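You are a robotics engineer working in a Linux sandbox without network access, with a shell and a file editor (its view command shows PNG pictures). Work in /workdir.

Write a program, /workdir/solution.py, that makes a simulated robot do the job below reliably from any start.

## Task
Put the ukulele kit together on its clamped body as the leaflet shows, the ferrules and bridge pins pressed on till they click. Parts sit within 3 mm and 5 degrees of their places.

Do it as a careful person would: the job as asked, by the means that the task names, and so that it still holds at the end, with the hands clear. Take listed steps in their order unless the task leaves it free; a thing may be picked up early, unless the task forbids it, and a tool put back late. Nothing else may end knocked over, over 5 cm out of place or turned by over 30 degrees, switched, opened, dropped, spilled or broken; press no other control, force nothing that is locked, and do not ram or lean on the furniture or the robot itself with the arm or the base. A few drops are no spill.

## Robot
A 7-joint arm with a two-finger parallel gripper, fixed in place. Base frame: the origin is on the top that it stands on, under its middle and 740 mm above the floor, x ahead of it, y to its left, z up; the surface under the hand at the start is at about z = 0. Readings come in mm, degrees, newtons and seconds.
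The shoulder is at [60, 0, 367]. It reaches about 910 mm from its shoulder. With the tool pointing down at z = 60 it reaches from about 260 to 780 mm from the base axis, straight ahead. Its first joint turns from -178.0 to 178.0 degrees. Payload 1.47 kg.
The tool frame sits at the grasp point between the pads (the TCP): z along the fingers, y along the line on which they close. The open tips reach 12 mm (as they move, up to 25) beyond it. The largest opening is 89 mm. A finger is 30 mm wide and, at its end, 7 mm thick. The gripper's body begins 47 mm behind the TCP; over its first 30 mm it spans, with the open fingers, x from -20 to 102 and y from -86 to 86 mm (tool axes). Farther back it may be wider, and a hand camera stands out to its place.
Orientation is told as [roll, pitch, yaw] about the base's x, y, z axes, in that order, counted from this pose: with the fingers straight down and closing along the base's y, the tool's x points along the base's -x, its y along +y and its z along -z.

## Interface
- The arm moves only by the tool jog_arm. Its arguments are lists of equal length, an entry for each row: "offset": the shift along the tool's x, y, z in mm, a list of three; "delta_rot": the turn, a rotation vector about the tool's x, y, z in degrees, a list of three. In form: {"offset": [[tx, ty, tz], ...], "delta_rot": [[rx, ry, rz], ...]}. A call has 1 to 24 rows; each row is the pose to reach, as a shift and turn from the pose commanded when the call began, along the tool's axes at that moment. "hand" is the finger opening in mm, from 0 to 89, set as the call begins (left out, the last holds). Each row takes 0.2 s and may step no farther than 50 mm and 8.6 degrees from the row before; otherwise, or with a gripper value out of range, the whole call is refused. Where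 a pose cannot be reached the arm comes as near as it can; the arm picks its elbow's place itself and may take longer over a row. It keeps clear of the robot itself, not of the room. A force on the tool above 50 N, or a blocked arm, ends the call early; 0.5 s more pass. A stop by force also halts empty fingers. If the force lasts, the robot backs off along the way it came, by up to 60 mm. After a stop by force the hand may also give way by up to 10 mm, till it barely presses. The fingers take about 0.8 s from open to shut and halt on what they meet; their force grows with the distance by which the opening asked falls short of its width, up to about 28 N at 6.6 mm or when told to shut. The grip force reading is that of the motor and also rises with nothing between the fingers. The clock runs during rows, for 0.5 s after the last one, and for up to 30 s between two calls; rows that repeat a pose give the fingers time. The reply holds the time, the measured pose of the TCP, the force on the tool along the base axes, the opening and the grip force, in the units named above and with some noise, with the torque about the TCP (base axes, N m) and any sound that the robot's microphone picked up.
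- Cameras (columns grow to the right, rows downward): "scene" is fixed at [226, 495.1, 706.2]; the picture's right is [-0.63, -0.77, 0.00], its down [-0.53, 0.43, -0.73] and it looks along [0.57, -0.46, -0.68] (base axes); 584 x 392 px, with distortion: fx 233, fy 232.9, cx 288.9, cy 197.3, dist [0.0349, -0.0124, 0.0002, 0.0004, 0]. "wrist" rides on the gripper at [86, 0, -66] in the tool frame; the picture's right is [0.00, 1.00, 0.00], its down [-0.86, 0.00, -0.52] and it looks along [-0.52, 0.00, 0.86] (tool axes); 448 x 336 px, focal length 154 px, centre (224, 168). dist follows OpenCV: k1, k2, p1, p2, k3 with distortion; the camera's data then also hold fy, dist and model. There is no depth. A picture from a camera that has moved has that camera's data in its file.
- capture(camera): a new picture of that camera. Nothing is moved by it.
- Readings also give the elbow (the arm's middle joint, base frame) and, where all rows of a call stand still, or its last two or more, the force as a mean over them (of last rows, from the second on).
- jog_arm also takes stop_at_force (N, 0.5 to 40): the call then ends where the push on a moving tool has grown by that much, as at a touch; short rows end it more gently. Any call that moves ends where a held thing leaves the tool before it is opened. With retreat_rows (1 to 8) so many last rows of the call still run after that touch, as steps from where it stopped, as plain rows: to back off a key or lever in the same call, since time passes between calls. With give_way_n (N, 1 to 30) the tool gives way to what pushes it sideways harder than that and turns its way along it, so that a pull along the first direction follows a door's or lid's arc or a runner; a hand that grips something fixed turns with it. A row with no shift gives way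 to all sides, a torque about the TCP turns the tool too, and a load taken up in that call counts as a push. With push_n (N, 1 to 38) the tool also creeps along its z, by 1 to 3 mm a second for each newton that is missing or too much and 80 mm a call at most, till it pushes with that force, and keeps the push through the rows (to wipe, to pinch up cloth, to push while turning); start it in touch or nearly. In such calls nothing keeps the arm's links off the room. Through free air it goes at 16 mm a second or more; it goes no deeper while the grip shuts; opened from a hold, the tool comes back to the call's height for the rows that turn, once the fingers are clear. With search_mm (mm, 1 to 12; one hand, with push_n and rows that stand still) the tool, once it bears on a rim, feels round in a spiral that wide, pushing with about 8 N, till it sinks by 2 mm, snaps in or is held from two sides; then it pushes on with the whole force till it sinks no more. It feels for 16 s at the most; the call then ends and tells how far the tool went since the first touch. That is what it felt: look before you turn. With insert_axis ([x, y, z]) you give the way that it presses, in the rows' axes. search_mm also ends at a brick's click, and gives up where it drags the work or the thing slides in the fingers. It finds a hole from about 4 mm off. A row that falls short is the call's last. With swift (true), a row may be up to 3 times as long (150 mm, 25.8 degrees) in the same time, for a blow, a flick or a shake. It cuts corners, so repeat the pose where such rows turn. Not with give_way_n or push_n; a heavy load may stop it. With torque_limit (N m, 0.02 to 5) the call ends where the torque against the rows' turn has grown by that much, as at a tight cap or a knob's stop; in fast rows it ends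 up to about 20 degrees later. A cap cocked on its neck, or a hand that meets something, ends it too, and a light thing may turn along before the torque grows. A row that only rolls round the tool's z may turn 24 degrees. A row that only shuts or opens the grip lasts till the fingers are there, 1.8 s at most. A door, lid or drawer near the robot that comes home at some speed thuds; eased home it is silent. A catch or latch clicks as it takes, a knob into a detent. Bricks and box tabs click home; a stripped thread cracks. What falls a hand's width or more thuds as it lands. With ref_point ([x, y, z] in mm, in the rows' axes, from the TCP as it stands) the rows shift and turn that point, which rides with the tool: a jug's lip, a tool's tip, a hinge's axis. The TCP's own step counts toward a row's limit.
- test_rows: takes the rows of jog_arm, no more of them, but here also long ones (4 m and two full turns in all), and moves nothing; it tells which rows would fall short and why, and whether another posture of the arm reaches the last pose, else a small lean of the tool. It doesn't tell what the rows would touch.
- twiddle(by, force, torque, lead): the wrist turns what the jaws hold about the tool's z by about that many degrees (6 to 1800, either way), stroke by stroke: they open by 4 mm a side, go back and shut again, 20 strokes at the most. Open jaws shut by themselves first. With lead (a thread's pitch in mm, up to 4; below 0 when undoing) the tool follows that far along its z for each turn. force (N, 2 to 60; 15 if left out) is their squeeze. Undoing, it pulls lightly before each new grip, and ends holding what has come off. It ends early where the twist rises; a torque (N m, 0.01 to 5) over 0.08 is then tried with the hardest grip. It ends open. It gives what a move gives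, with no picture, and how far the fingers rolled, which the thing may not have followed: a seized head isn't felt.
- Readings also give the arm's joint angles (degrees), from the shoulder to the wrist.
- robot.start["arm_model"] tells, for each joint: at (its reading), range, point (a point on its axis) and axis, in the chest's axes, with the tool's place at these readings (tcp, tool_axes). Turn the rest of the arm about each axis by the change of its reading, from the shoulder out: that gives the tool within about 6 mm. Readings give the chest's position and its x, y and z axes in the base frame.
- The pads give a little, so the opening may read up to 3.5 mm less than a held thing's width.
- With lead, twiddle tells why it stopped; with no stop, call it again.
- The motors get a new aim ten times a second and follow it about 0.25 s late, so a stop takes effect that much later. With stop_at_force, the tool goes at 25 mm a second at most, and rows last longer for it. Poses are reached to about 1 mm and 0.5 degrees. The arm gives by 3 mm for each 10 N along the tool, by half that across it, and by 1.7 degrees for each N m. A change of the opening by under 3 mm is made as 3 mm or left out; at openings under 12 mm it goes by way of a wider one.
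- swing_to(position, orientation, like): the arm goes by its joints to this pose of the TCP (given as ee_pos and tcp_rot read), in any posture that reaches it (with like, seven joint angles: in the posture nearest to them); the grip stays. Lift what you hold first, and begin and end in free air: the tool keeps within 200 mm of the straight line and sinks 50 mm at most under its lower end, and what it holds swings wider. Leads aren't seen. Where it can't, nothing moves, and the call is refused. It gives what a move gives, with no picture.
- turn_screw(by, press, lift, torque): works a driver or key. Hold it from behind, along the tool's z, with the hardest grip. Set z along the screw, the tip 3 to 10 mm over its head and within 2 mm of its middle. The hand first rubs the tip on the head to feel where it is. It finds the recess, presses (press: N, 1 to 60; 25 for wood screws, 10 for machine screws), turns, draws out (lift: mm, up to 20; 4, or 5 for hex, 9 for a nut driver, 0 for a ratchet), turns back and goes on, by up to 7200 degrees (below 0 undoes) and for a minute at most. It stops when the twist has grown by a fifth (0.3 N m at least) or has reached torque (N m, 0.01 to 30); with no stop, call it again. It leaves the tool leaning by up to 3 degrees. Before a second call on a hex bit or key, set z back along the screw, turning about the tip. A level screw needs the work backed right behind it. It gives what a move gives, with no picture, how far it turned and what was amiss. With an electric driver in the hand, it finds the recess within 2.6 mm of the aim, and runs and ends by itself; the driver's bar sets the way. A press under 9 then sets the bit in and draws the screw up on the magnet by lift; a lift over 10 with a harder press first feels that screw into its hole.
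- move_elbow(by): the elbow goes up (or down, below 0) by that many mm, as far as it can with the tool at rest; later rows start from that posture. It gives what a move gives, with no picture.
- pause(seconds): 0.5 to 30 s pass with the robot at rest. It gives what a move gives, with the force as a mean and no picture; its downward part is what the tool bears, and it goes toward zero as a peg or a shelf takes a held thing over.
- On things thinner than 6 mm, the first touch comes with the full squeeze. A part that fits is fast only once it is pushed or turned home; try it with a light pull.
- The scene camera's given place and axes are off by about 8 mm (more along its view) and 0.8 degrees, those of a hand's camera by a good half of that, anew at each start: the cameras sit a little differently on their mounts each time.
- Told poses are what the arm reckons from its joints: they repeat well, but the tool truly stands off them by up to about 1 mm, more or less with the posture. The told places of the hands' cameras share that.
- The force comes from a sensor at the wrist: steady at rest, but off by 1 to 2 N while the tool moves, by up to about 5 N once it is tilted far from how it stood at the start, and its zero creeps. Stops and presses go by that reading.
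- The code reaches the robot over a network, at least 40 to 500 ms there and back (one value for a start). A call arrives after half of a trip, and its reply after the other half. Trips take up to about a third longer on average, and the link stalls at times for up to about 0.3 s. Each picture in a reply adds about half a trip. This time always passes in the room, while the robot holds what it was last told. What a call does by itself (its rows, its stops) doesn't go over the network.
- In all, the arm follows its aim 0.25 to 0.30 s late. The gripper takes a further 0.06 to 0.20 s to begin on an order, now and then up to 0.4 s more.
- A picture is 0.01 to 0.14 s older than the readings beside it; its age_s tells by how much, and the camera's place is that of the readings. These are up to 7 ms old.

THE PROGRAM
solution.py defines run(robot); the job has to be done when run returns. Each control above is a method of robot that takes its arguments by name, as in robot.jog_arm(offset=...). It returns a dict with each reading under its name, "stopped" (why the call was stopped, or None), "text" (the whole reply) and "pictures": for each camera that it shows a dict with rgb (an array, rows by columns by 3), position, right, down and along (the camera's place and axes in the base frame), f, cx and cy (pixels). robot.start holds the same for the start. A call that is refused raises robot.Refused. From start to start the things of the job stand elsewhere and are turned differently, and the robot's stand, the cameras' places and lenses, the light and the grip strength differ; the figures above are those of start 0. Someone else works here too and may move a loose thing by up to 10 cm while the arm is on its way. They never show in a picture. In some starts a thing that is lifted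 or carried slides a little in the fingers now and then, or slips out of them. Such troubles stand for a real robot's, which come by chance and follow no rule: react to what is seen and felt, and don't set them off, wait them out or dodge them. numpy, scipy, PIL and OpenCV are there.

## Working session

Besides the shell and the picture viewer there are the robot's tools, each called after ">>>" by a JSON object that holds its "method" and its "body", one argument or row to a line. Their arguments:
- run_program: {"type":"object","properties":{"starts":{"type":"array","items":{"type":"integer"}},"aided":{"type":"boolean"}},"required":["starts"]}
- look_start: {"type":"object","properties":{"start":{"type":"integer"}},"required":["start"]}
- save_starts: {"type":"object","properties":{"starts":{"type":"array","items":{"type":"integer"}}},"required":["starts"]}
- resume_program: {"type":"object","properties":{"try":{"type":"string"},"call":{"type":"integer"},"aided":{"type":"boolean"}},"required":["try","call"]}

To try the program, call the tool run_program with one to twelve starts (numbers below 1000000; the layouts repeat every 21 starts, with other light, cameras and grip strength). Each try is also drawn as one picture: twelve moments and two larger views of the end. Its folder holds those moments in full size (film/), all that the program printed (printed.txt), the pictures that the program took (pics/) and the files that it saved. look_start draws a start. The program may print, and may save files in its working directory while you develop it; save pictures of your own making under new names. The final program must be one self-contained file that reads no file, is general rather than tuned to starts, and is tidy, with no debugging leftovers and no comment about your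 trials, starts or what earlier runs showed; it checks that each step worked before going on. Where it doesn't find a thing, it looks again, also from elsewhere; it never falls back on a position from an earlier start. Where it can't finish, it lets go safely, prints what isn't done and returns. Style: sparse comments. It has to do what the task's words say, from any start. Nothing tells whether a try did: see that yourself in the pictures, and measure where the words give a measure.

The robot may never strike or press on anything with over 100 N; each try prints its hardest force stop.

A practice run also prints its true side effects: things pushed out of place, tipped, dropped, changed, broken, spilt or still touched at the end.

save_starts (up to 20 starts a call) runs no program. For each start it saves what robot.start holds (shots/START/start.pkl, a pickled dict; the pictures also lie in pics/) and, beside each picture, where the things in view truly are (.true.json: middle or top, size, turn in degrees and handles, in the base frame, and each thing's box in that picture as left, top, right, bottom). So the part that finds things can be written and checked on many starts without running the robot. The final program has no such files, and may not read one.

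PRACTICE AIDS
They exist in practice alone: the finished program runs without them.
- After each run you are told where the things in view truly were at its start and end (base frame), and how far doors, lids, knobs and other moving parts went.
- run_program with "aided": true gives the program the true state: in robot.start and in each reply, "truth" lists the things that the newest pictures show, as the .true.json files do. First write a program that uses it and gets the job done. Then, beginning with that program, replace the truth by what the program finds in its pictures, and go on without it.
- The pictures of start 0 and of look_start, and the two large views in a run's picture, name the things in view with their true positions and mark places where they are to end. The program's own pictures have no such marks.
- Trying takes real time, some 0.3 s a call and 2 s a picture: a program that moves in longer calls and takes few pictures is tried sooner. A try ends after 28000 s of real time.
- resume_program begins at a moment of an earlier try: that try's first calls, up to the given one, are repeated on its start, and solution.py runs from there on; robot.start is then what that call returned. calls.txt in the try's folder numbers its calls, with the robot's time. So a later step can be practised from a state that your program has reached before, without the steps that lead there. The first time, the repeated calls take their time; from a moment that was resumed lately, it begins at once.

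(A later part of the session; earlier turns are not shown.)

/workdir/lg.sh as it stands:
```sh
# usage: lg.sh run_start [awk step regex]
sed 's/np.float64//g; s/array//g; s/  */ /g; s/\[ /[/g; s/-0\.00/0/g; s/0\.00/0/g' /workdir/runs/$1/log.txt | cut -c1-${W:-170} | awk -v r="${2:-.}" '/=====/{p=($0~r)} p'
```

```bash
cd /workdir; cat src/p2_kit.py src/p2b_steps.py
```

```text
# ---------------------------------------------------------------- edge models of the kit

EITHER, DARKER, LIGHTER = 0, 1, -1
# An edge sample lies between a face and a wall. It shows where just one of them is turned to the
# camera; a rim shows whenever its face does. A radius makes it the flank of a cylinder.
EDGE = np.dtype([("point", float, 3), ("along", float, 3), ("face", float, 3), ("wall", float, 3),
                 ("beyond", int), ("rim", bool), ("radius", float)])


def edges(point, along, wall, face=Z, beyond=EITHER, rim=False, radius=0.0):
    out = np.zeros(len(point), EDGE)
    for name, value in zip(EDGE.names, (point, along, face, wall, beyond, rim, radius)):
        out[name] = value
    return out


def join(*groups):
    return np.concatenate(groups)


def mirrored(*groups):
    half = join(*groups)
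    other = half.copy()
    for name in ("point", "along", "face", "wall"):
        other[name][:, 1] *= -1
    return join(half, other)


def placed(pose, group):
    out = group.copy()
    out["point"] = apply(pose, group["point"])
    for name in ("along", "face", "wall"):
        out[name] = group[name] @ pose[:3, :3].T
    return out


def line(a, b, step):
    a, b = np.array(a, float), np.array(b, float)
    length = np.linalg.norm(b - a)
    end = min(0.3, 1.5 / length)
    return a + np.outer(np.linspace(end, 1 - end, max(2, int(length / step))), b - a)


def path(corners, z=0.0, step=3.0, **kind):
    """Level edges with the part on their left."""
    out = []
    for a, b in zip(corners, corners[1:]):
        along = unit(np.array([b[0] - a[0], b[1] - a[1], 0.0]))
        out.append(edges(line((*a, z), (*b, z), step), along, np.cross(along, Z), **kind))
    return join(*out)


def oblong(x0, x1, half):
    return [(x0, -half), (x1, -half), (x1, half), (x0, half), (x0, -half)]


def disc(radius, count=24):
    angle = np.linspace(0, 2 * np.pi, count + 1)
    return radius * np.c_[np.cos(angle), np.sin(angle)]


def ring(x, y, z, radius, count, inward=False, **kind):
    out = np.c_[disc(1, count)[:-1], np.zeros(count)]
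    return edges(out * radius + (x, y, z), np.cross(Z, out), -out if inward else out, **kind)


def hole(x, y, z, radius, count=12):
    return ring(x, y, z, radius, count, inward=True, beyond=DARKER, rim=True)


def flanks(x, y, heights, radius, **kind):
    points = [(x, y, z) for z in heights]
    return join(*(edges(points, Z, X, radius=side * radius, **kind) for side in (1, -1)))


def peg(x, y, heights, radius, count=12, **kind):
    low, high = heights
    return join(ring(x, y, high, radius, count, **kind), ring(x, y, low, radius, count, face=-Z, **kind),
                flanks(x, y, np.linspace(low, high, 6)[1:-1], radius, **kind))


def lathe(profile, count=16):
    """The outline of a turned part; its (radius, z) profile runs from the top down."""
    profile = np.array(profile, float)
    normals = unit(np.diff(profile, axis=0))[:, ::-1] * (-1, 1)
    out = np.c_[disc(1, count)[:-1], np.zeros(count)]
    groups = [edges(out * r + Z * z, np.cross(Z, out), out * b[0] + Z * b[1], face=out * a[0] + Z * a[1])
              for (r, z), a, b in zip(profile[1:-1], normals, normals[1:])]
    for a, b, normal in zip(profile, profile[1:], normals):
        if normal[0] > 0.95:
            groups += [flanks(0, 0, [z], r) for r, z in np.linspace(a, b, int((a[1] - b[1]) / 1.5) + 2)[1:-1]]
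    return join(*groups)


def block(half_x, half_y, height, step, **kind):
    corners = oblong(-half_x, half_x, half_y)
    uprights = [edges(line((x, y, 0), (x, y, -height), step), Z, np.sign(y) * Y, face=np.sign(x) * X, **kind)
                for x, y in corners[:4]]
    return join(path(corners, 0, step, **kind), path(corners, -height, step, face=-Z, **kind), *uprights)


def slab(half_x, half_y, height):
    """A block of bone. At rest its top is lit better than its walls."""
    return join(block(half_x, half_y, height, 1.5), path(oblong(-half_x, half_x, half_y), 0, 1.5, beyond=DARKER, rim=True))


def body_outline():
    """Half of the soundboard's outline, from the tail to the mortise."""
    angles = [0, 8, 16, 25, 33, 41, 50, 60, 72, 85, 100, 115, 128, 138, 146, 153, 160, 167, 174, 180]
    radii = [117.4, 118.2, 119.9, 121.8, 121.5, 118.1, 110.0, 97.7, 79.8, 64.0, 55.6, 56.9, 68.3, 91.9,
             109.1, 117.2, 120.0, 120.1, 119.4, 118.9]
    angle = np.arange(0.5, 174, 1.5)
    radius = CubicSpline(angles, radii, bc_type="clamped")(angle)
    return np.c_[47 + radius * np.cos(np.radians(angle)), radius * np.sin(np.radians(angle))]


def both_sides(half):
    return np.r_[half, np.array(half)[::-1] * (1, -1)]


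def body_edges():
    points = np.pad(body_outline(), ((0, 0), (0, 1)))
    along = unit(np.gradient(points, axis=0))
    return mirrored(edges(points, along, np.cross(along, Z), beyond=DARKER, rim=True))


def stud(x, y, heights):
    return box((x - 2.5, x + 2.5), (y - 2.5, y + 2.5), heights)


def body_boxes():
    corners = body_outline()[np.r_[0:115:7, 115]]
    boxes = [box((-71, 163), (-18, 18), (-66, 0)), box((-62, 155), (-49, 49), (-66, 0)),
             box((68, 140), (-66, 66), (-66, 0)), *(stud(107.1, y, (0, 6)) for y in (34, -34))]
    for side, (a, b) in itertools.product((1, -1), zip(corners, corners[1:])):
        frame = at(a[0], side * a[1], 0, side * np.degrees(np.arctan2(*(b - a)[::-1])))
        boxes.append(box((0, np.linalg.norm(b - a)), (-side, side * 30), (-66, 0), frame))
    return boxes


# ---------------------------------------------------------------- the parts

# The pads meet the part at x, y and reach depth below its top. The camera is on the side of yaw, and the
# pads' middle lies aside of the part in that direction. A lean tips the camera up. If leans are
# given, the part is taken at the first; at a second it is let go, so that it tips over.
Grip = namedtuple("Grip", "x y depth yaw width aside cost leans", defaults=(0, 0, None))
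# outline is the footprint for the coarse search and lies_at the height of the origin in the kit.
# The part is the same again after a turn of symmetry. Spare grips only serve to move it to a better place.
Part = namedtuple("Part", "name edges outline tone lies_at boxes symmetry grips spare", defaults=(360, (), ()))
ALL_ROUND = range(0, 360, 30)


def both_ways(x, y, depth, yaw, width, cost=0):
    return [Grip(x, y, depth, yaw + half, width, 0, cost) for half in (0, 180)]


MORTISE = mirrored(path([(-72.5, 7.42), (-55.02, 11.46), (-55.02, 0)], step=2, beyond=DARKER, rim=True))
SOUND_HOLE = hole(0, 0, 0, 22.9, 40)
BODY_DOWELS = join(*(flanks(107.1, y, np.arange(1, 6, 0.7), 2.5) for y in (34, -34)))
BODY = Part("body", join(body_edges(), MORTISE, SOUND_HOLE), both_sides(body_outline()), "spruce", 65.7, body_boxes())
JIG = [box((-70, 177), (-91, 91), (-66, -56.7)), box((-375, -70), (-40, 40), (-66, -56.7)),
       box((4, 39), (-88, 88), (-66, -25.4)), box((-372, -350), (-32, 32), (-66, -18))]

POSTS = [(x, y) for x in (-263.6, -221.5) for y in (17.1, -17.1)]
NECK_DOWELS = (-26.3, -126.3)
HEAD_TOP, POST_TOP = -7.0, 8.2
HEAD_HALF = [(-185, 19), (-197.3, 28), (-287.5, 31), (-296.5, 23), (-296.5, 0)]
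HEAD = join(mirrored(path(HEAD_HALF, HEAD_TOP, 2.5)),
            *(ring(x, y, POST_TOP, 2.25, 10, beyond=DARKER, rim=True) for x, y in POSTS))
SHAFT = join(mirrored(path([(0, 21.5), (-178, 17.4)])),
             *(peg(x, 0, (0, 3), 2.45, 16, beyond=DARKER) for x in NECK_DOWELS))
HEEL = mirrored(path([(17, 0), (17, 11), (0, 7), (0, 21.5)], step=2))
NECK = Part("neck", join(HEAD, SHAFT, HEEL), both_sides([(17, 11), (0, 7), (0, 21.5), (-178, 17.4)] + HEAD_HALF),
            "mahogany", 46.1,
            [box((0, 17), (-11, 11), (-40, 0)), box((-30, 0), (-21, 21), (-40, 0)),
             box((-185, -30), (-19, 19), (-20, 0)), box((-297, -185), (-30, 30), (-20, HEAD_TOP)),
             *(box((x - 4, x + 13), (y * 1.7, y * 2.97), (-25.5, -18)) for x, y in POSTS),
             *(stud(x, y, (HEAD_TOP, POST_TOP)) for x, y in POSTS), *(stud(x, 0, (0, 3)) for x in NECK_DOWELS)],
            360, [Grip(-105, 0, 12, 0, 38.7), Grip(-105, 0, 12, 180, 38.7, cost=6)])
NECK_PINCH = both_ways(-150, 0, 10, 0, 36)

BOARD_CORNERS = [(-104.5, -17.5), (104.5, -22.4), (104.5, 22.4), (-104.5, 17.5), (-104.5, -17.5)]
BOARD_HOLES = join(hole(-58.6, 0, 0, 2.65, 16), hole(41.4, 0, 0, 2.65, 16))
FRETS = join(*(path([(x + 0.7 * side, -15 * side), (x + 0.7 * side, 15 * side)], 0.9, 6, beyond=DARKER, rim=True)
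               for x in 240.5 - 345 * 2 ** (-np.arange(1, 16) / 12) for side in (1, -1)))
BOARD_BLANK = join(path(BOARD_CORNERS), BOARD_HOLES)
FRETBOARD = Part("fretboard", join(BOARD_BLANK, FRETS), BOARD_CORNERS, "rosewood", 16.6,
                 [box((-104, 104), (-21, 21), (-4.5, 0))], 360, both_ways(-8.6, 0, 5.1, 0, 40),
                 both_ways(-55, 0, 5.1, 0, 37.5) + both_ways(55, 0, 5.1, 0, 42.5))

PIN_HOLES = [(7.0, y) for y in (21, 7, -7, -21)]
SLOT = path(oblong(-9.35, -5.6, 27.5)[::-1], step=2.5, beyond=DARKER, rim=True)
BRIDGE_BLANK = join(path(oblong(-15, 15, 42)), hole(0, 34, 0, 2.77), hole(0, -34, 0, 2.77),
                    *(hole(x, y, 0, 2.2, 10) for x, y in PIN_HOLES))
BRIDGE = Part("bridge", join(BRIDGE_BLANK, SLOT), oblong(-15, 15, 42), "rosewood", 9.0,
              [box((-15, 15), (-42, 42), (-9, 0))], 360, both_ways(0, 0, 7.5, 90, 29.5) + both_ways(0, 0, 7.5, 0, 84, 3),
              both_ways(0, 36, 8, 90, 29.5) + both_ways(0, -36, 8, 90, 29.5))

ROSETTE = Part("rosette", join(ring(0, 0, 0, 26.85, 60), ring(0, 0, -5, 26.85, 60, face=-Z)), disc(27), "maple",
               11.6, [box((-25, 25), (-10, 10), (-11.6, 0), at(yaw=yaw)) for yaw in range(0, 180, 45)],
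               30, both_ways(0, 0, 5.2, 0, 53.8))
ROSETTE_BACK = join(ring(0, 0, 0, 21.1, 50, rim=True), ring(0, 0, -6.6, 26.85, 60, rim=True),
                    ring(0, 0, -11.6, 26.85, 60, face=-Z))

NUT = Part("nut", slab(2.95, 17.45, 10.2), oblong(-2.95, 2.95, 17.45), "bone", 10.2,
           [box((-3, 3), (-17.5, 17.5), (-10.2, 0))], 180, both_ways(0, 0, 5.2, 90, 5.9),
           both_ways(0, 12, 6, 90, 5.9) + both_ways(0, 0, 6, 0, 34.9))
SADDLE = Part("saddle", slab(1.5, 26.9, 12), oblong(-1.5, 1.5, 26.9), "bone", 12.0,
              [box((-1.5, 1.5), (-27, 27), (-12, 0))], 180,
              [Grip(0, 0, 6.3, 0, 53.8, -7), Grip(0, 0, 6.3, 180, 53.8, 7), *both_ways(0, 0, 6.3, 0, 53.8, 2)],
              both_ways(0, 0, 7, 90, 3) + both_ways(0, 23, 6, 90, 3))
FERRULE_SHELL = join(lathe([(0, 0), (5.3, 0), (5.95, -1.2), (5.95, -7.5)], 20), lathe([(6.8, -8), (6.8, -9), (0, -9)], 20))
FERRULE = Part("ferrule", join(FERRULE_SHELL, hole(0, 0, 0, 3, 16)), disc(6.3), "brass", 9.0,
               [box((-6.2, 6.2), (-6.2, 6.2), (-9, 0))], 15, [Grip(0, 0, 6.8, yaw, 13.2) for yaw in ALL_ROUND])
PIN = Part("bridge pin", join(lathe([(0, 0), (2.9, 0), (4, -1.5), (4, -9)]), hole(0, 0, 0, 1.5, 8),
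                              lathe([(2, -13), (2, -17.3), (1.4, -18.3), (0, -18.3)])),
           disc(4.15), "bone", 18.5, [box((-4, 4), (-4, 4), (-9.5, 0)), box((-1.5, 1.5), (-1.5, 1.5), (-18.5, -9.5))],
           15, [Grip(0, 0, 7, 90, 8.3, -8), Grip(0, 0, 7, 270, 8.3, 8)])

INSET = path(oblong(46, 108, 36), 3.3, beyond=LIGHTER)
HOLDER = Part("parts holder", join(path(oblong(-114, 114, 42)), INSET), oblong(-114, 114, 42), "beech", 13.0,
              [box((-114, 114), (-42, 42), (-13, 0)), box((46, 108), (-36, 36), (0, 3.3))])
IN_HOLDER = {"ferrule": [at(x, y, 9.1) for x in (-18, 18) for y in (20, -20)],
             "bridge pin": [at(x, y, 10.3) for x in (-58, -94) for y in (20, -20)],
             "nut": [at(58, 0, 10.2)], "saddle": [at(96, 0, 12)]}
SHEET = at(z=2) @ turn(X * 60.3)
LEAFLET = Part("leaflet", placed(SHEET, path([(-210, 200), (-210, 0), (210, 0), (210, 200)], step=8, beyond=DARKER)),
               [(-210, 0), (210, 0), (210, 30), (-210, 30)], "bone", 0, [box((-211, 211), (-2, 303), (-150, 0), SHEET)])
# The neck and the fretboard lie on rests, which stay behind.
RESTS = {"neck": [box((-305, 22), (-25, 25), (-46, -40)), box((-305, -255), (-25, 25), (-40, -18))],
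         "fretboard": [box((-75, 75), (-16, 16), (-16.6, -4.6))]}


def middle_of(part):
    return np.r_[(np.min(part.outline, 0) + np.max(part.outline, 0)) / 2, 0]


def length_of(part):
    return np.ptp(part.outline, axis=0).max()


def depth_of(part):
    return max(np.abs(b.pose[2, :3]) @ b.half - b.pose[2, 3] for b in part.boxes)


def side_lie(part):
    """The upright part's frame as seen from the fallen one's, whose x runs from its top to its foot."""
    return at(-depth_of(part) / 2, 0, -np.max(part.outline, 0)[0]) @ turn(Y * -90)


def fallen(part, grips):
    thickness, width = np.ptp(part.outline, axis=0)
    height, boxes = depth_of(part), moved(side_lie(part), part.boxes)
    spare = (both_ways(boxes[0].pose[0, 3], 0, thickness - 0.4, 0, width)
             + both_ways(0, 0, thickness - 0.4, 90, height, 1))
    if abs(width - height) < 4:
        spare += [Grip(0, 0, thickness - 0.4, yaw, (width + height) / 2, 0, 4) for yaw in ALL_ROUND if yaw % 90]
    outline = oblong(-height / 2, height / 2, width / 2)
    if part.symmetry == 180:
        return Part(part.name, slab(height / 2, width / 2, thickness), outline, part.tone, thickness, boxes, 180, grips, spare)
    return Part(part.name, placed(side_lie(part), part.edges), outline, part.tone, thickness, boxes, 360, grips, spare)


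def corner_grips(x, depth, width):
    return [Grip(x, 0, depth, 0, width, 15, cost, (lean,)) for cost, lean in ((-8, 52), (-5, 46), (-2, 40))]


FALLEN = {lie.name: lie for lie in (
    fallen(FERRULE._replace(edges=FERRULE_SHELL),
           [Grip(0, 0, 11.8, 180, 13.2, -3, 0, (-16, 34)), Grip(0, 0, 11.8, 0, 13.2, 5, 1, (20, -30))]),
    fallen(PIN, [Grip(-6, 0, 7.9, 180, 8.3, 11.75)]),
    fallen(NUT, corner_grips(-2.6, 5.7, 34.9)),
    fallen(SADDLE, corner_grips(-3, 2.9, 53.8)))}
# A fallen pin swings upright about this point between the pads, while its shank bears on the body's side.
PIN_PIVOT, PIN_CONTACT = np.array([-6.25, 0, -4.15]), np.array([15, 0, 1])


def inverted(part, grips):
    over = at(z=-depth_of(part)) @ turn(X * 180)
    return part._replace(edges=placed(over, part.edges), boxes=moved(over, part.boxes), grips=grips,
                         spare=[grips[0]._replace(aside=0, leans=None)])


UPSIDE_DOWN = {lie.name: lie for lie in (
    inverted(FERRULE._replace(edges=join(FERRULE_SHELL, ring(0, 0, -9, 3, 16, inward=True, face=-Z, beyond=DARKER, rim=True))),
             [Grip(0, 0, 8.3, 0, 13.2, -6, 0, (-28, 38))]),
    inverted(PIN, [Grip(0, 0, 16, 0, 8.3, 8, 0, (0, 40))]))}


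def overturned(part, underside, grips):
    spare = [grip._replace(depth=grips[0].depth) for grip in (*part.grips, *part.spare)]
    return part._replace(edges=underside, grips=grips, spare=spare)


# These are taken by one end, swung past the upright and let go, so that they tip over onto their other face.
FACE_DOWN = {lie.name: lie for lie in (
    overturned(FRETBOARD, BOARD_BLANK, [Grip(98, 0, 4.6, 0, 44.6, -11, 0, (-22, 80))]),
    overturned(BRIDGE, BRIDGE_BLANK, [Grip(0, y, 8, yaw, 29.5, -10, 0, (-28, 78)) for y, yaw in ((36, 90), (-36, 270))]),
    overturned(ROSETTE._replace(symmetry=15), ROSETTE_BACK, [Grip(0, 0, 11, 0, 53.8, -11, 0, (-33, 65))]))}


# The bridge can also land on a long edge. It is tipped over in the same way.
ON_EDGE = Part("bridge", block(4.5, 42, 30, 2.5), oblong(-4.5, 4.5, 42), "rosewood", 30,
               [box((-4.5, 4.5), (-42, 42), (-30, 0))], 180, [Grip(0, 0, 14, 0, 84, 0, 0, (-12, 35))],
               [Grip(0, y, 14, 90, 9) for y in (0, 30, -30)])


def any_grips(part):
    """Grips that will do to move the part to a better place."""
    plain = [] if part is FALLEN.get(part.name) else [grip for grip in part.grips if not grip.leans]
    return [grip._replace(aside=aside, cost=grip.cost + (aside / 10) ** 4)
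            for grip in [*plain[:2 if part.symmetry < 30 else None], *part.spare] for aside in (0, 11, -11, 14, -14)]


def body_rims():
    """Frames on the soundboard's edge where it bulges most, with x pointing outwards."""
    points = body_outline()
    along = np.gradient(points, axis=0)
    rims = [(*points[k], np.degrees(np.arctan2(-along[k, 0], along[k, 1]))) for k in np.r_[2:43:4, 90:103:4]]
    return [at(x, side * y, 0, side * yaw) for x, y, yaw in rims for side in (1, -1)]


def tool_for(grip, lean=0.0):
    """The tool's pose in the part's frame, and how far the pads' lower corner lies below the pinch."""
    tool = at(yaw=grip.yaw + 180) @ turn(Y * lean) @ DOWN
    tip = tip_depth(grip.width)
    along = -grip.aside if grip.aside else -np.clip(0.8 * lean, -10, 10)
    tool[:3, 3] = np.array([grip.x, grip.y, 0]) - apply(tool, (along, 0, tip))
    overhang = -apply(tool, [(15, 0, tip), (-15, 0, tip)])[:, 2].min()
    return at(z=overhang - grip.depth) @ tool, overhang


# ---------------------------------------------------------------- the leaflet's steps

# The seat is told in the frame of the base, where the socket's edges show it. The part meets the base
# at entry above the seat, and is in once it is below loose. peek is the tool's shift that bares the
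# socket, and rim the one that puts the part beside it. With presses the fingertips push it home.
Step = namedtuple("Step", "name part base seat socket entry loose peek rim presses clicks", defaults=(False,))
NECK_SEAT = at(-72.6)


def leaflet():
    steps = [Step("neck", NECK, "body", NECK_SEAT, BODY.edges, 40, 6, (40, 55), None, both_ways(-4, 0, 0, 0, 0))]
    for k, (x, y) in enumerate(POSTS):
        steps.append(Step(f"ferrule {k + 1}", FERRULE, "neck", at(x, y, HEAD_TOP + 9), HEAD, POST_TOP - HEAD_TOP, 7,
                          (-60, 0), (0, 5), [Grip(0, 0, 0, yaw, 9) for yaw in ALL_ROUND], True))
    steps += [
        Step("fretboard", FRETBOARD, "neck", at(-67.7, 0, 4.5), NECK.edges, 4, 2.2, (0, 50), None,
             both_ways(-8.6, 0, -0.6, 0, 0)),
        Step("nut", NUT, "fretboard", at(-107.7, 0, 5.7), FRETBOARD.edges, 4.5, 2.8, (-60, 0), (0, 5),
             both_ways(0, 0, 0, 90, 0)),
        Step("rosette", ROSETTE, "body", at(0, 0, 5), BODY.edges, 6.6, 3.2, (-70, 0), (0, 5), both_ways(0, 0, 0, 0, 0)),
        Step("bridge", BRIDGE, "body", at(107.1, 0, 9), join(BODY.edges, BODY_DOWELS), 8, 3, (0, 40), None,
             both_ways(0, 0, 0, 90, 0))]
    for k, (x, y) in enumerate(PIN_HOLES):
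        steps.append(Step(f"bridge pin {k + 1}", PIN, "bridge", at(x, y, 9.5), BRIDGE.edges, 9, 7.3, (-60, 0), (0, 5),
                          [grip._replace(depth=0, width=0) for grip in PIN.grips], True))
    steps.append(Step("saddle", SADDLE, "bridge", at(-7.47, 0, 6.5), BRIDGE.edges, 5.5, 3.7, (-60, 0), (6, 0),
                      both_ways(-2, 0, 0, 90, 0)))
    return steps
```

```bash
cd /workdir; W=170 sh lg.sh 040_start19 '= fretboard' | head -90; ls runs/040_start19 | head -30
```

```text
===== fretboard 419.6
spot fretboard ((1.82), ([173.32, 248.82, 17.52]), -95, 0)
choose 0.65 (-8.6, 0, 5.1, 180, 40, 0, 0, None) 0 [66.00 282.00 37.00 199.00 0 0] [42.00 295.00 89.00 228.00 0 0] 
source 0.88 0.86 690 [-0.05 0.49 -0.82 0 0 -0.14] [173.81 248.83 16.69]
at [-0.20 -0.08 -0.11 -0.10 0.10 0.01] [-0.20 -0.80 0.50]
closed 40.0 27.9 [0.10 -0.80 0.50]
DEV drop carry [203.50 247.20 130.80]
 !! 457.1 ['heard: thud'] 45.6 [203.3, 247.2, 130.7]
TROUBLE it slipped out of the fingers
 straighten 0 [70 -44.00 -37.00 178.00 -26.00 36.00 -40] [54.00 -39.00 -11.00 179.00 5.00 33.00 -59.00]
face 1.54 True False 0.93 606 [203.12 241.81 13.40] -91 16.01
drag [9.82 -17.42 0] [61.00 279.00 54.00 99.00 0 -10] [203.12 241.81 13.40]
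 slide 20.0 [194.70 245.50 40.80] [0.50 1.00 2.80]
 slide 16.0 [196.10 242.10 40.60] [-0.20 0.20 3.20]
 slide 12.0 [198.20 238.80 40.10] [0.30 1.00 2.90]
 slide 8.0 [199.90 235.00 38.90] [0.10 -0.10 0.30]
 slide 8.0 [200 235.10 38.10] [0 -0.30 0.70]
 slide 8.0 [200.40 235.20 37.80] [0.30 -0.50 3.00]
 slide 4.0 [201.70 231.90 37.70] [-0.50 0.40 3.20]
 slide 0.0 [203.80 228.00 36.80] [-0.10 -0.10 0.10]
 straighten 20 [5.00 -10 37.00 168.00 73.00 37.00 36.00] [98.00 -16.00 -59.00 170 53.00 20 49.00]
face 1.3 True False 0.9 617 [212.77 228.44 4.76] -94 0.0
 straighten 40 [123.00 9.00 -61.00 162.00 12.00 23.00 -30] [59.00 4.00 -2.00 162.00 -9.00 23.00 -15.00]
drag [1.84 29.94 0] [55.00 266.00 46.00 205.00 0 -10] [212.77 228.44 4.76]
 slide 30.0 [211.30 219.40 31.60] [0.30 -0.40 2.70]
 slide 26.0 [211.60 223.40 31.40] [-0.60 -2.10 3.70]
 slide 22.0 [211.40 227.20 31.30] [-0.20 -2.20 3.70]
 slide 18.0 [211.80 231.20 31.20] [-0.20 -2.40 4.30]
 slide 14.0 [211.80 235.10 31.50] [-0.40 -2.10 3.80]
 slide 10.0 [212.10 239.40 31.50] [-0.80 -2.30 4.20]
 slide 6.0 [212.50 243.20 31.40] [-0.80 -2.80 3.90]
 slide 2.0 [213.00 248.00 31.50] [-0.60 -2.20 3.60]
 slide 0.0 [212.70 249.90 31.60] [0 -1.50 3.30]
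face 1.37 True False 0.93 607 [213.11 231.29 4.75] -93 0.0
drag [1.64 29.96 0] [56.00 268.00 46.00 184.00 0 -10] [213.11 231.29 4.75]
 slide 30.0 [208.40 223.00 31.30] [-0.60 -1.00 3.50]
 slide 26.0 [208.80 227.00 31.10] [0.30 -1.40 3.80]
 slide 22.0 [208.70 230.40 31.30] [0.30 -2.20 4.40]
 slide 18.0 [209.00 234.70 31.30] [-0.30 -1.80 4.70]
 slide 14.0 [209.30 238.20 31.40] [-0.10 -2.40 5.10]
 slide 10.0 [210 243.10 31.30] [0.40 0 0.20]
 slide 10.0 [209.60 243.40 31.30] [1.00 -1.30 3.10]
 slide 6.0 [209.80 247.20 31.30] [0.30 -0.90 3.40]
 slide 2.0 [210.10 250.10 31.30] [-0.40 -3.00 7.70]
 slide 0.0 [209.50 252.50 31.30] [0.40 -1.80 4.20]
face 1.43 True False 0.95 604 [212.92 248.04 5.10] -93 0.0
drag [-1.06 -19.97 0] [58.00 291.00 44.00 62.00 0 0] [212.92 248.04 5.10]
 slide 20.0 [212.80 247.90 29.10] [-0.80 -0.80 3.10]
 slide 16.0 [213.10 244.80 29.10] [-0.10 0.90 2.50]
 slide 12.0 [213.10 240.90 29.20] [-0.70 1.20 4.80]
 slide 8.0 [212.10 235.80 29.10] [-0.10 0.20 3.20]
 slide 4.0 [212.20 232.80 29.10] [0.40 1.20 2.90]
 slide 0.0 [212.50 229.30 28.90] [0.70 1.70 5.00]
 straighten 0 [67.00 -32.00 -58.00 170 3.00 36.00 72.00] [52.00 -24.00 -38.00 170 23.00 39.00 58.00]
face 1.35 True False 0.94 618 [212.71 233.96 4.53] -93 0.0
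drag [1.14 19.97 0] [57.00 270 45.00 183.00 0 -10] [212.71 233.96 4.53]
 slide 20.0 [207.60 225.30 31.20] [-0.30 -0.60 3.30]
 slide 16.0 [208.20 229.60 31.20] [-0.50 -1.50 3.70]
 slide 12.0 [208.50 233.60 31.30] [-0.10 -1.10 3.40]
 slide 8.0 [208.50 237.00 31.20] [-0.30 -2.10 4.10]
 slide 4.0 [208.60 241.20 31.10] [0.20 -2.00 3.60]
 slide 0.0 [209.40 245.40 31.30] [-0.50 -1.30 3.80]
 straighten 0 [88.00 17.00 -42.00 144.00 40 54.00 11.00] [24.00 13.00 20 146.00 22.00 46.00 25.00]
face 1.52 True False 0.96 345 [213.53 244.34 5.23] -93 0.0
drag [1.08 19.97 0] [58.00 289.00 44.00 122.00 0 0] [213.53 244.34 5.23]
 slide 20.0 [213.40 244.70 29.10] [-0.40 -0.90 3.60]
 slide 16.0 [213.60 247.50 29.10] [-0.10 -1.80 4.30]
 slide 12.0 [213.70 251.70 29.20] [-0.80 -2.70 5.30]
 slide 8.0 [214.10 255.90 29.20] [-0.80 -2.20 4.70]
 slide 4.0 [214.50 260.50 29.20] [-0.50 -0.30 0.40]
 slide 4.0 [214.50 260.40 29.10] [-0.50 -1.20 3.50]
 slide 0.0 [214.60 263.90 29.10] [-0.80 -1.80 4.30]
 straighten 0 [37.00 -29.00 45.00 168.00 16.00 33.00 65.00] [61.00 -23.00 14.00 168.00 -11.00 32.00 84.00]
face 1.38 True False 0.81 545 [214.50 251.98 5.10] -95 0.0
face 1.07 False False 0.51 249 [205.56 219.32 0.99] 84 0.0
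face 1.03 True False 0.52 512 [217.83 301.22 31.25] -91 0.0
 straighten 20 [22.00 3.00 52.00 157.00 -36.00 26.00 126.00] [95.00 2.00 -20 157.00 -28.00 24.00 121.00]
face 1.06 False False 0.47 224 [214.07 283.66 19.73] 82 34.4
drag [-1.62 -19.93 0] [58.00 296.00 44.00 82.00 0 0] [214.50 251.98 5.10]
 slide 20.0 [214.90 252.30 29.00] [-0.70 -1.00 3.30]
 slide 16.0 [215.60 249.40 29.20] [0.10 1.10 2.50]
 slide 12.0 [214.70 245.20 29.10] [0.10 1.10 3.00]
 slide 8.0 [214.40 242.00 29.10] [-0.10 1.70 5.60]
 slide 4.0 [213.10 236.40 29.10] [-0.70 0.30 3.90]
 slide 0.0 [213.30 232.90 29.00] [0 1.50 3.00]
 straighten 0 [71.00 -34.00 -62.00 170 -3.00 36.00 77.00] [53.00 -24.00 -37.00 170 24.00 38.00 58.00]
face 1.36 True False 0.92 607 [212.86 234.96 5.06] -93 0.0
face 1.03 True False 0.53 607 [213.39 234.39 6.58] -93 0.0
face 0.99 False False 0.5 295 [217.68 282.66 9.58] -91 0.0
 straighten 20 [47.00 -41.00 36.00 175.00 22.00 53.00 138.00] [66.00 -36.00 10 176.00 1.00 50 153.00]
calls.txt
film
film.png
k001_neck_src.pkl
k002_neck_hand.pkl
k003_neck_hand.pkl
k004_neck_sock.pkl
k005_neck_hand.pkl
k006_neck_hand.pkl
k007_neck_hand.pkl
k008_neck_hand.pkl
k009_neck_hand.pkl
k010_neck_hand.pkl
k011_neck_done.pkl
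k012_ferrule1_src.pkl
k013_leaflet.pkl
k014_wideferrule1.pkl
k015_smallferrule.pkl
k016_ferrule1_src.pkl
k017_ferrule_hand.pkl
k018_ferrule_hand.pkl
k019_ferrule1_sock.pkl
k020_fretboard_src.pkl
k021_largefretboard.pkl
k022_facefretboard.pkl
k023_largefretboard.pkl
k024_facefretboard.pkl
k025_largefretboard.pkl
k026_facefretboard.pkl
k027_largefretboard.pkl
```

View /workdir/runs/040_start19/film.png

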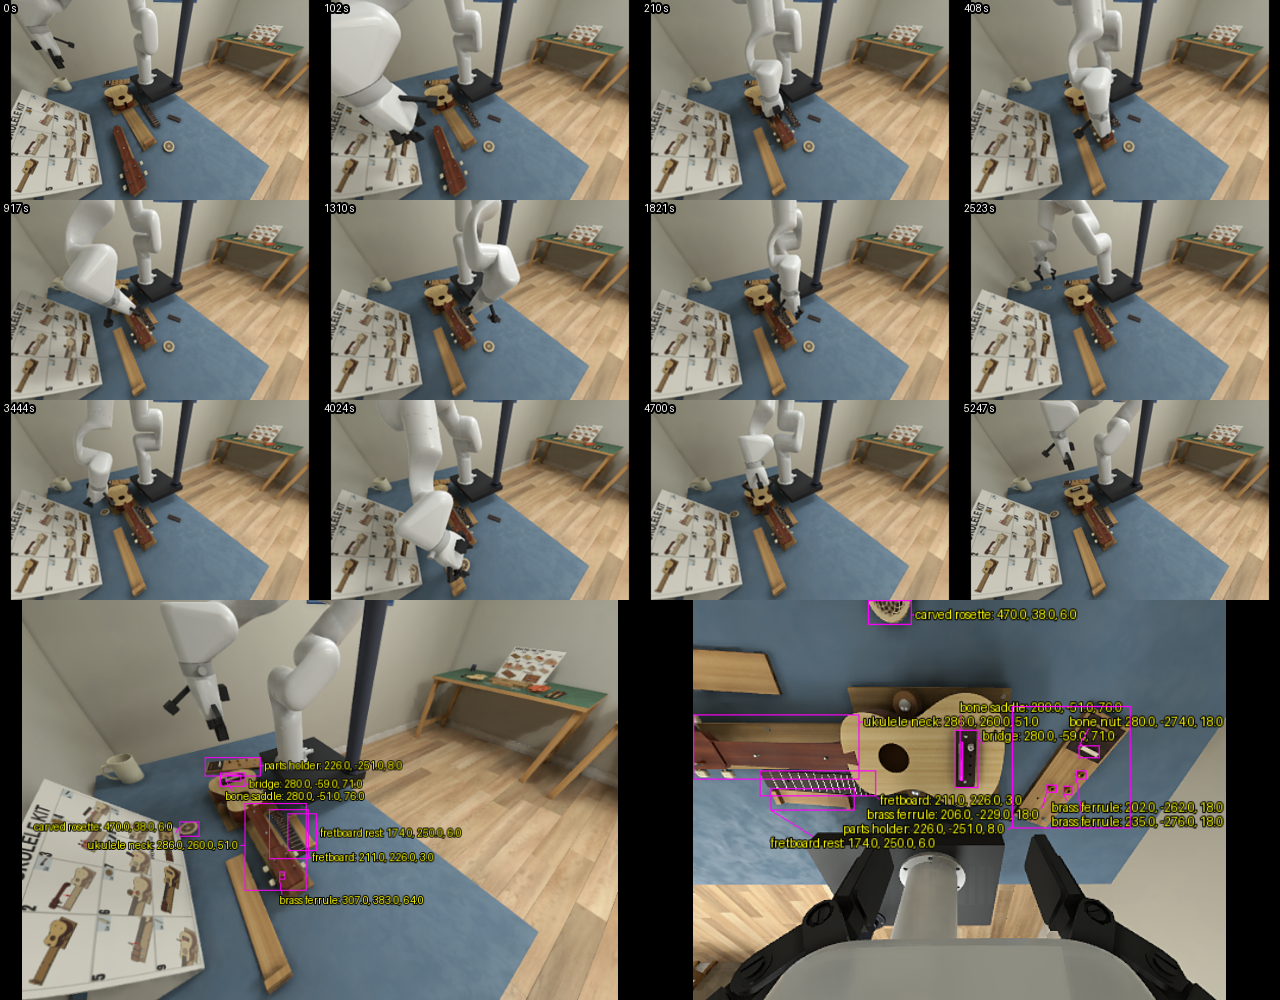

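```bash
cd /workdir; W=150 sh lg.sh 040_start19 '= (fretboard|rosette)' | grep -v slide | tail -n +42 | head -120; grep calibrated runs/040_start19/log.txt
```

```text
face 0.91 False False 0.39 321 [220.99 215.51 70.36] 88 0.0
drag [1.16 19.97 0] [56.00 272.00 46.00 204.00 0 -10] [212.86 234.96 5.06]
 straighten 313.52 [72.00 -53.00 3.00 148.00 -8.00 78.00 55.00] [69.00 -53.00 5.00 148.00 -6.00 78.00 53.00]
 straighten 0 [88.00 18.00 -43.00 143.00 42.00 55.00 11.00] [27.00 14.00 17.00 145.00 23.00 47.00 25.00]
face 1.5 True False 0.96 341 [213.43 250.12 5.09] -93 0.0
face 1.14 False False 0.56 179 [219.58 294.04 12.46] -91 0.0
 straighten 0 [36.00 -47.00 39.00 162.00 21.00 54.00 55.00] [63.00 -39.00 12.00 163.00 -5.00 51.00 76.00]
face 1.01 False False 0.44 252 [212.26 229.29 10.51] 86 2.66
drag [-1.08 -19.97 0] [58.00 293.00 44.00 282.00 0 0] [213.43 250.12 5.09]
TROUBLE the fretboard could not be taken the right way up
 straighten 20 [7.00 -3.00 45.00 163.00 8.00 20 -135.00] [48.00 -2.00 3.00 163.00 1.00 19.00 -130]
face 1.46 True False 0.95 552 [212.84 233.01 5.12] -93 0.0
face 1.06 True False 0.62 542 [216.78 264.64 22.71] -92 0.0
face 1.05 False False 0.6 242 [208.63 194.02 10.50] -93 0.0
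 straighten 20 [62.00 -19.00 -41.00 177.00 -1.00 19.00 -97.00] [49.00 -16.00 -20 177.00 20 20 -110]
 straighten 20 [32.00 -11.00 41.00 166.00 -33.00 40 -39.00] [29.00 -12.00 45.00 166.00 -32.00 39.00 -40]
face 1.08 False False 0.67 218 [217.43 184.82 16.64] -91 19.84
drag [0.77 39.99 0] [48.00 237.00 58.00 232.00 0 -10] [217.43 184.82 16.64]
 !! short ((9.179347785909963), (1.1617396124322985)) [18.3, 16.2, 29.9, 159.2, -49.2, 20.5, -4.5] [-11.60 -0.60 -7.30]
 straighten 0 [18.00 14.00 63.00 138.00 -33.00 65.00 -15.00] [77.00 6.00 3.00 139.00 -22.00 60 -24.00]
face 1.46 True False 0.91 602 [212.06 244.69 5.18] -93 0.0
face 1.2 False False 0.37 303 [210.49 205.65 12.45] -93 6.99
face 1.18 False False 0.65 259 [215.75 290.38 5.67] -94 0.0
 straighten 20 [42.00 -17.00 33.00 163.00 -3.00 36.00 117.00] [61.00 -15.00 13.00 162.00 -13.00 37.00 124.00]
 straighten 0 [71.00 -25.00 -40 172.00 32.00 29.00 65.00] [75.00 -26.00 -45.00 173.00 26.00 28.00 69.00]
face 1.18 False False 0.42 315 [217.24 220.93 58.24] 84 0.0
drag [-2.03 -29.93 0] [62.00 330 44.00 98.00 0 0] [215.75 290.38 5.67]
 straighten 0 [75.00 -28.00 -57.00 169.00 12.00 32.00 72.00] [55.00 -20 -31.00 168.00 34.00 37.00 57.00]
face 1.26 True False 0.93 552 [210.94 225.04 5.32] -94 0.0
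face 0.89 False False 0.36 244 [211.37 259.41 3.99] 85 0.0
 straighten 0 [88.00 18.00 -42.00 140 40 57.00 14.00] [30 13.00 15.00 142.00 24.00 49.00 26.00]
face 0.89 True False 0.56 503 [217.33 274.42 30.40] -92 0.0
 straighten 0 [39.00 -44.00 37.00 162.00 18.00 53.00 57.00] [63.00 -37.00 11.00 162.00 -6.00 51.00 76.00]
TROUBLE the fretboard cannot be reached
face 1.41 True False 0.87 552 [210.86 225.15 5.36] -94 0.0
face 1.02 False False 0.47 246 [211.89 254.96 8.27] -95 0.0
 straighten 20 [47.00 -28.00 32.00 171.00 5.00 34.00 92.00] [60 -26.00 16.00 171.00 -9.00 35.00 102.00]
face 0.95 False False 0.38 321 [219.40 211.05 67.90] 88 0.0
 straighten 20 [69.00 -22.00 -37.00 178.00 -35.00 23.00 -34.00] [46.00 -20 -2.00 180 -2.00 20 -54.00]
face 0.93 False False 0.43 288 [208.76 188.17 7.62] -92 0.0
TROUBLE the fretboard was not found
 straighten 0 [45.00 -39.00 38.00 175.00 19.00 36.00 63.00] [61.00 -34.00 16.00 175.00 -5.00 35.00 78.00]
face 1.41 True False 0.86 552 [211.10 225.26 5.09] -94 0.0
face 1.05 False False 0.48 240 [210.46 186.04 7.16] 87 0.0
face 1.04 False False 0.43 309 [213.16 267.64 5.44] -94 0.0
 straighten 0 [16.00 -38.00 51.00 150 21.00 64.00 108.00] [62.00 -25.00 8.00 151.00 -7.00 61.00 132.00]
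 straighten 0 [72.00 -33.00 -48.00 178.00 -31.00 25.00 -43.00] [53.00 -28.00 -14.00 179.00 10 23.00 -68.00]
face 1.28 False False 0.47 302 [212.01 237.66 69.45] 91 0.0
TROUBLE the fretboard was not found
face 1.48 True False 0.88 607 [211.20 225.29 5.08] -94 0.0
 straighten 20 [34.00 -10 36.00 174.00 -27.00 8.00 77.00] [38.00 -9.00 31.00 173.00 -33.00 8.00 81.00]
face 1.21 False False 0.64 228 [211.78 267.55 12.58] -94 0.0
face 1.14 False False 0.43 305 [210.21 187.04 10.76] -92 0.0
 straighten 20 [36.00 -34.00 47.00 171.00 20 37.00 82.00] [60 -26.00 15.00 172.00 -9.00 35.00 102.00]
face 0.94 False False 0.43 321 [215.30 206.59 66.38] -91 0.0
TROUBLE the fretboard was not found
FAILED fretboard the fretboard was not found
===== rosette 2291.7
spot rosette ((1.91), ([204.67, 477.32, 11.39]), -80, 0)
choose 0.02 (0, 0, 5.2, 0, 53.8, 0, 0, None) 60 [73.00 499.00 28.00 87.00 0 0] [12.00 225.00 88.00 78.00 0 0] 
source 0.91 0.85 120 [-0.38 -0.15 -0.18 0 0 0] [204.26 477.31 11.21]
at [-0.33 -0.72 0.13 -0.20 0 -0.04] [0.10 -0.90 -0.40]
closed 54.0 28.1 [-0.10 -1.00 -0.80]
DEV drop carry [314.20 115.80 126.70]
TROUBLE it slipped out of the fingers
 straighten 0 [78.00 -9.00 -45.00 155.00 -24.00 45.00 -27.00] [22.00 -7.00 12.00 155.00 -14.00 43.00 -35.00]
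 straighten 20 [102.00 19.00 -59.00 153.00 -44.00 19.00 -53.00] [80 13.00 -38.00 151.00 -58.00 26.00 -43.00]
face 1.46 False False 0.78 201 [350.62 195.61 11.77] -103 0.0
choose 5.51 (0, 0, 11, 0, 53.8, -11, 0, (-33, 65)) 135 [34.00 353.00 27.00 178.00 0 -33.00] True 
 straighten 0 [72.00 10 -38.00 145.00 8.00 61.00 -4.00] [34.00 8.00 0 145.00 1.00 60 2.00]
source 0.83 0.34 135 [0.12 -0.35 -0.50 0 0 0] [350.91 195.37 11.27]
at [0.17 -0.01 0.38 0.07 -0.10 -0.05] [-0.10 -0.50 -0.60]
closed 53.6 28.0 [-0.10 -0.50 -0.70]
put down [-45.00 509.00 26.00 285.00 0 65.00] [427.17 -346.66 25.25]
 straighten 0 [-2.00 40 -39.00 123.00 -16.00 24.00 -79.00] [-11.00 37.00 -30 122.00 -29.00 26.00 -69.00]
face 1.58 False False 0.78 245 [409.82 -368.23 16.73] -96 0.0
choose 5.51 (0, 0, 11, 0, 53.8, -11, 0, (-33, 65)) 45 [-46.00 511.00 32.00 175.00 0 -33.00] True 
source 0.72 0.48 177 [-0.62 0.60 1.32 0 0 0] [409.89 -367.37 18.05]
at [-0.37 -0.39 0.11 0.09 0 0.13] [0.20 -0.90 -0.60]
closed 54.0 27.3 [-0.20 -0.30 1.70]
put down [-45.00 510 26.00 285.00 0 65.00] [428.23 -346.71 25.06]
face 1.58 False False 0.77 245 [456.43 -308.09 16.76] -95 0.0
choose 5.57 (0, 0, 11, 0, 53.8, -11, 0, (-33, 65)) 30 [-38.00 505.00 32.00 153.00 0 -33.00] True 
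source 0.69 0.48 177 [-0.67 1.13 0.92 0 0 0] [457.18 -307.01 17.69]
at [0.08 -0.53 -0.26 0.03 -0.10 0.35] [-0.50 -0.80 -0.30]
closed 54.0 27.5 [-0.20 -0.70 -0.30]
put down [-33.00 443.00 26.00 303.00 0 65.00] [429.87 -227.13 25.37]
face 1.59 False False 0.78 244 [420.40 -175.26 17.20] -91 0.0
choose 5.51 (0, 0, 11, 0, 53.8, -11, 0, (-33, 65)) 60 [-26.00 404.00 33.00 175.00 0 -33.00] True 
source 0.8 0.47 157 [0.18 0.66 0.64 0 0 0] [420.89 -174.78 17.84]
at [-0.24 0.12 0.72 -0.01 -0.30 -0.01] [-0.40 -0.60 -0.50]
closed 54.0 28.0 [-0.30 -0.50 -0.40]
put down [-45.00 509.00 26.00 285.00 0 65.00] [427.82 -346.45 25.59]
face 1.64 False False 0.75 244 [452.53 -304.14 16.36] -95 0.0
choose 5.57 (0, 0, 11, 0, 53.8, -11, 0, (-33, 65)) 30 [-38.00 499.00 32.00 153.00 0 -33.00] True 
source 0.72 0.48 177 [-1.00 0.83 1.21 0 0 0] [452.86 -302.89 17.58]
at [-0.31 0 0.10 -0.04 -0.20 0.40] [-0.40 -0.70 -1.20]
closed 54.0 28.3 [-0.30 -0.70 -0.80]
put down [-33.00 443.00 25.00 303.00 0 65.00] [430.30 -226.69 24.90]
face 1.62 False False 0.78 244 [430.57 -178.52 16.95] -78 0.0
choose 5.52 (0, 0, 11, 0, 53.8, -11, 0, (-33, 65)) 45 [-26.00 414.00 33.00 173.00 0 -33.00] True 
source 0.71 0.47 161 [-0.22 0.60 1.14 0 0 0] [430.71 -177.90 18.08]
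at [0.32 0.03 0.30 0.08 0 0.12] [-0.30 -0.40 -0.90]
closed 54.0 27.9 [-0.30 -0.70 -0.60]
put down [66.00 559.00 26.00 85.00 0 65.00] [304.98 500.74 25.39]
 straighten 0 [14.00 38.00 38.00 111.00 12.00 41.00 77.00] [32.00 32.00 18.00 110 30 45.00 65.00]
face 1.47 False False 0.76 245 [344.28 478.17 16.14] -75 0.0
choose 5.61 (0, 0, 11, 0, 53.8, -11, 0, (-33, 65)) 90 [59.00 558.00 32.00 135.00 0 -33.00] True 
source 0.78 0.47 157 [-0.49 -1.19 1.00 0 0 0] [344.11 476.90 17.14]
at [0.11 0.41 0.15 -0.03 0.20 0.12] [-0.40 -0.10 -0.70]
closed 54.0 27.6 [-0.40 -0.30 -0.50]
 !! 2835.8 [] stopped in row 1: the held thing left the tool; the commanded pose is 15.6 [109.3, 508.3, 38.0]
TROUBLE it slipped out of the fingers
 straighten 20 [26.00 36.00 44.00 128.00 12.00 29.00 74.00] [41.00 30 30 126.00 31.00 33.00 61.00]
face 1.58 False False 0.76 245 [160.50 462.10 16.42] -86 0.0
choose 5.5 (0, 0, 11, 0, 53.8, -11, 0, (-33, 65)) 165 [78.00 476.00 32.00 181.00 0 -33.00] True 
source 0.67 0.5 177 [-0.46 -0.75 1.02 0 0 0] [161.15 461.51 17.44]
at [0.50 0.11 0.60 0.04 -0.20 0.07] [-0.70 0 -0.50]
closed 54.0 27.8 [-0.60 0.10 -0.30]
put down [70 574.00 26.00 81.00 0 65.00] [273.79 530.21 25.43]
calibrated 0.99 [ 0.08  0.45 -7.87  0.05  0.14  0.25] [279.55  47.92  65.78] -89.86
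```

```bash
cd /workdir; W=190 sh lg.sh 040_start15 '= saddle' | grep -v 'slide\|straighten' | head -70; grep 'calibrated\|leaflet' runs/040_start15/log.txt
```

```text
===== saddle 2358.5
choose 0.3 (0, 0, 6.3, 0, 53.8, -7, 0, None) 0 [-64.00 423.00 41.00 207.00 0 0] [-42.00 238.00 97.00 87.00 0 0] 
source 0.99 0.64 495 [0.20 -0.38 -0.29 0 0 0.01] [173.82 -327.13 12.78]
item 1.0 250 0.99 [-0.19 0.03 0.01 -0.04 0.01 -0.10]
at [-0.61 0.40 0.41 0 -0.10 0.06] [0.20 -1.10 -1.00]
closed 54.0 26.6 [0.20 -1.10 -1.00]
DEV drop carry [255.50 -325.90 137.40]
TROUBLE it slipped out of the fingers
sightings [259.15 -332.32 0] [[289.0, -296.0, 4.0], [337.0, -158.0, 44.0], [295.0, -272.0, 4.0], [295.0, -264.0, 4.0], [293.0, -278.0, 4.0]]
make out [291.50 -271.88 4.00] 0.85 (False, False, ([291.50, -271.88, 3.01]), 169) [('bone saddle', [291.0, -272.0, 2.0], 169.0, 90)]
choose 3.27 (0, 0, (2.6), 90, (12.0), 11, 2.4641, None) 0 [-51.00 364.00 26.00 130 0 0] True 
source 0.97 0.95 352 [0.06 0.29 0.01 0 0 -0.16] [291.39 -272.15 3.02]
at [-0.21 0.16 0.52 0 0.10 0.23] [0.10 -1.80 -0.60]
floor -0.3 [0.20 -1.70 -0.70]
 !! 2463.9 [] stopped in row 2: the held thing left the tool; the commanded pose is 0.0 [289.4, -282.7, 27.3]
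closed 0.0 21.8 [0.40 -1.30 0.60]
TROUBLE the fingers did not get hold of the saddle
sightings [291.39 -272.15 3.02] [[291.0, -272.0, 4.0]]
make out [281.10 -271.24 4.00] 0.76 (False, False, ([281.10, -271.24, 3.01]), 164) [('bone saddle', [281.0, -271.0, 2.0], 164.0, 90)]
choose 6.28 (0, 0, (2.6), 90, (12.0), 11, 2.4641, None) 0 [-52.00 356.00 26.00 126.00 0 0] True 
source 0.98 0.53 348 [-0.15 0.19 0 0 0 0.24] [281.19 -271.46 3.02]
at [0.88 -0.01 0.42 -0.20 -0.10 -0.05] [0.30 -1.30 -0.80]
floor -0.17 [0.10 -1.10 -0.70]
 !! 2520.8 [] stopped in row 3: the held thing left the tool; the commanded pose is 0.0 [278.9, -283.2, 27.3]
closed 0.0 20.6 [0.10 -1.10 -0.20]
TROUBLE the fingers did not get hold of the saddle
sightings [281.19 -271.46 3.02] [[281.0, -271.0, 4.0]]
make out [271.19 -271.18 4.00] 0.73 (False, False, ([271.19, -271.18, 3.01]), -34) [('bone saddle', [271.0, -270.0, 2.0], 146.0, 90)]
choose 10.76 ((0.0), 0, (2.6), 0, (53.8), 14, 3.8415999999999992, None) 0 [-51.00 357.00 22.00 197.00 0 0] True 
drag [19.63 -22.68 0] [-54.00 352.00 42.00 54.00 0 0] [271.19 -271.18 3.01]
sightings [290.82 -293.86 3.01] [[291.0, -294.0, 4.0]]
make out [283.40 -284.74 4.00] 0.85 (False, False, ([283.40, -284.74, 3.01]), -34) [('bone saddle', [283.0, -284.0, 2.0], 146.0, 90)]
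choose 1.51 ((0.0), 0, (2.6), 0, (53.8), 11, 1.4641000000000004, None) 0 [-51.00 372.00 22.00 197.00 0 0] True 
source 0.89 0.73 352 [0 -0.35 0.03 0 0 0.21] [283.20 -285.03 3.04]
at [0.08 0.03 0.06 0.10 0.10 -0.30] [0.40 -1.30 -0.90]
floor 0.25 [0.30 -1.10 -0.60]
closed 54.0 26.4 [-0.10 -1.70 3.80]
put down [35.00 598.00 23.00 265.00 0 0] [557.41 331.33 3.57]
sightings [557.41 331.33 3.57] [[557.0, 331.0, 4.0]]
make out [557.71 330.44 4.00] 0.83 (False, False, ([557.71, 330.45, 3.01]), 120) [('bone saddle', [557.0, 331.0, 2.0], -60.0, 90)]
choose 0.95 (-3, 0, 2.9, 0, 53.8, 15, -8, (52,)) 0 [33.00 597.00 25.00 267.00 0 52.00] True 
source 0.99 0.93 352 [0.38 0.22 0.02 0 0 -0.30] [557.32 330.67 3.03]
at [0.03 -0.11 0.22 0.02 0.10 -0.02] [4.10 -2.10 0.30]
floor -0.14 [4.00 -2.00 0.50]
closed 54.0 26.3 [4.70 -1.70 2.70]
 !! 2706.8 [] stopped in row 11: the held thing left the tool; the commanded pose is 0.0 [312.5, -221.7, 106.0]
TROUBLE it slipped out of the fingers
sightings [291.58 -210.31 0] [[340.0, -158.0, 44.0], [376.0, -260.0, 4.0], [416.0, -252.0, 4.0], [124.0, -304.0, 17.0], [346.0, -78.0, 75.0]]
make out [320.32 -147.45 44.20] 0.32 (False, False, ([320.32, -147.45, 43.20]), 60) []
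make out [398.07 -255.86 4.00] 0.81 (False, False, ([398.07, -255.86, 3.02]), 95) [('bone saddle', [398.0, -256.0, 2.0], 132.0, 90)]
choose 2.96 (0, 0, (2.6), 90, (12.0), 11, 2.4641, None) 0 [-38.00 416.00 26.00 43.00 0 0] True 
source 0.91 0.9 352 [0.05 0.05 0.01 0 0 0] [398.01 -255.82 3.03]
at [0.28 -0.33 -0.17 -0.20 -0.20 0.03] [0 -1.20 -1.30]
floor -0.12 [0.10 -1.50 -0.40]
closed 0.0 20.8 [-0.50 -1.30 3.80]
TROUBLE the fingers did not get hold of the saddle
sightings [398.01 -255.82 3.03] [[398.0, -256.0, 4.0]]
make out [397.65 -263.18 4.00] 0.79 (False, False, ([397.65, -263.18, 3.01]), -79) [('bone saddle', [398.0, -263.0, 2.0], 101.0, 90)]
choose 9.83 (0, 0, (2.6), 270, (12.0), 14, 4.8416, None) 0 [-39.00 419.00 26.00 50 0 0] True 
 unwind [-38.8, -15.0, 0.0, 123.8, 0.0, 71.2, 0.2] [371.70 -250.80 379.90]
source 0.97 0.92 332 [0.14 0.07 0.01 0 0 0.02] [397.74 -263.30 3.02]
at [0.06 0.21 0.52 -0.10 -0.10 -0.22] [0 -1.30 -1.30]
floor -0.38 [0.20 -1.20 -1.20]
 !! 2859.6 [] stopped in row 3: the held thing left the tool; the commanded pose is 0.0 [384.1, -266.3, 27.3]
closed 0.0 20.4 [0.10 -1.10 -0.50]
TROUBLE the fingers did not get hold of the saddle
FAILED saddle the fingers did not get hold of the saddle
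calibrated 1.0 [ 5.49  2.26  6.50  0.01  0.05 -0.25] [302.86 -93.66  65.60] -134.96
leaflet 0.66 143 [-11.91 202.78 -65.64   0.05  -0.00   2.03]
leaflet 0.11 132 [-250.27  320.34  -65.65   -0.04   -0.04   88.61]
leaflet 0.98 141 [-71.10 200.56 -65.07   0.38  -0.03   1.95]
```

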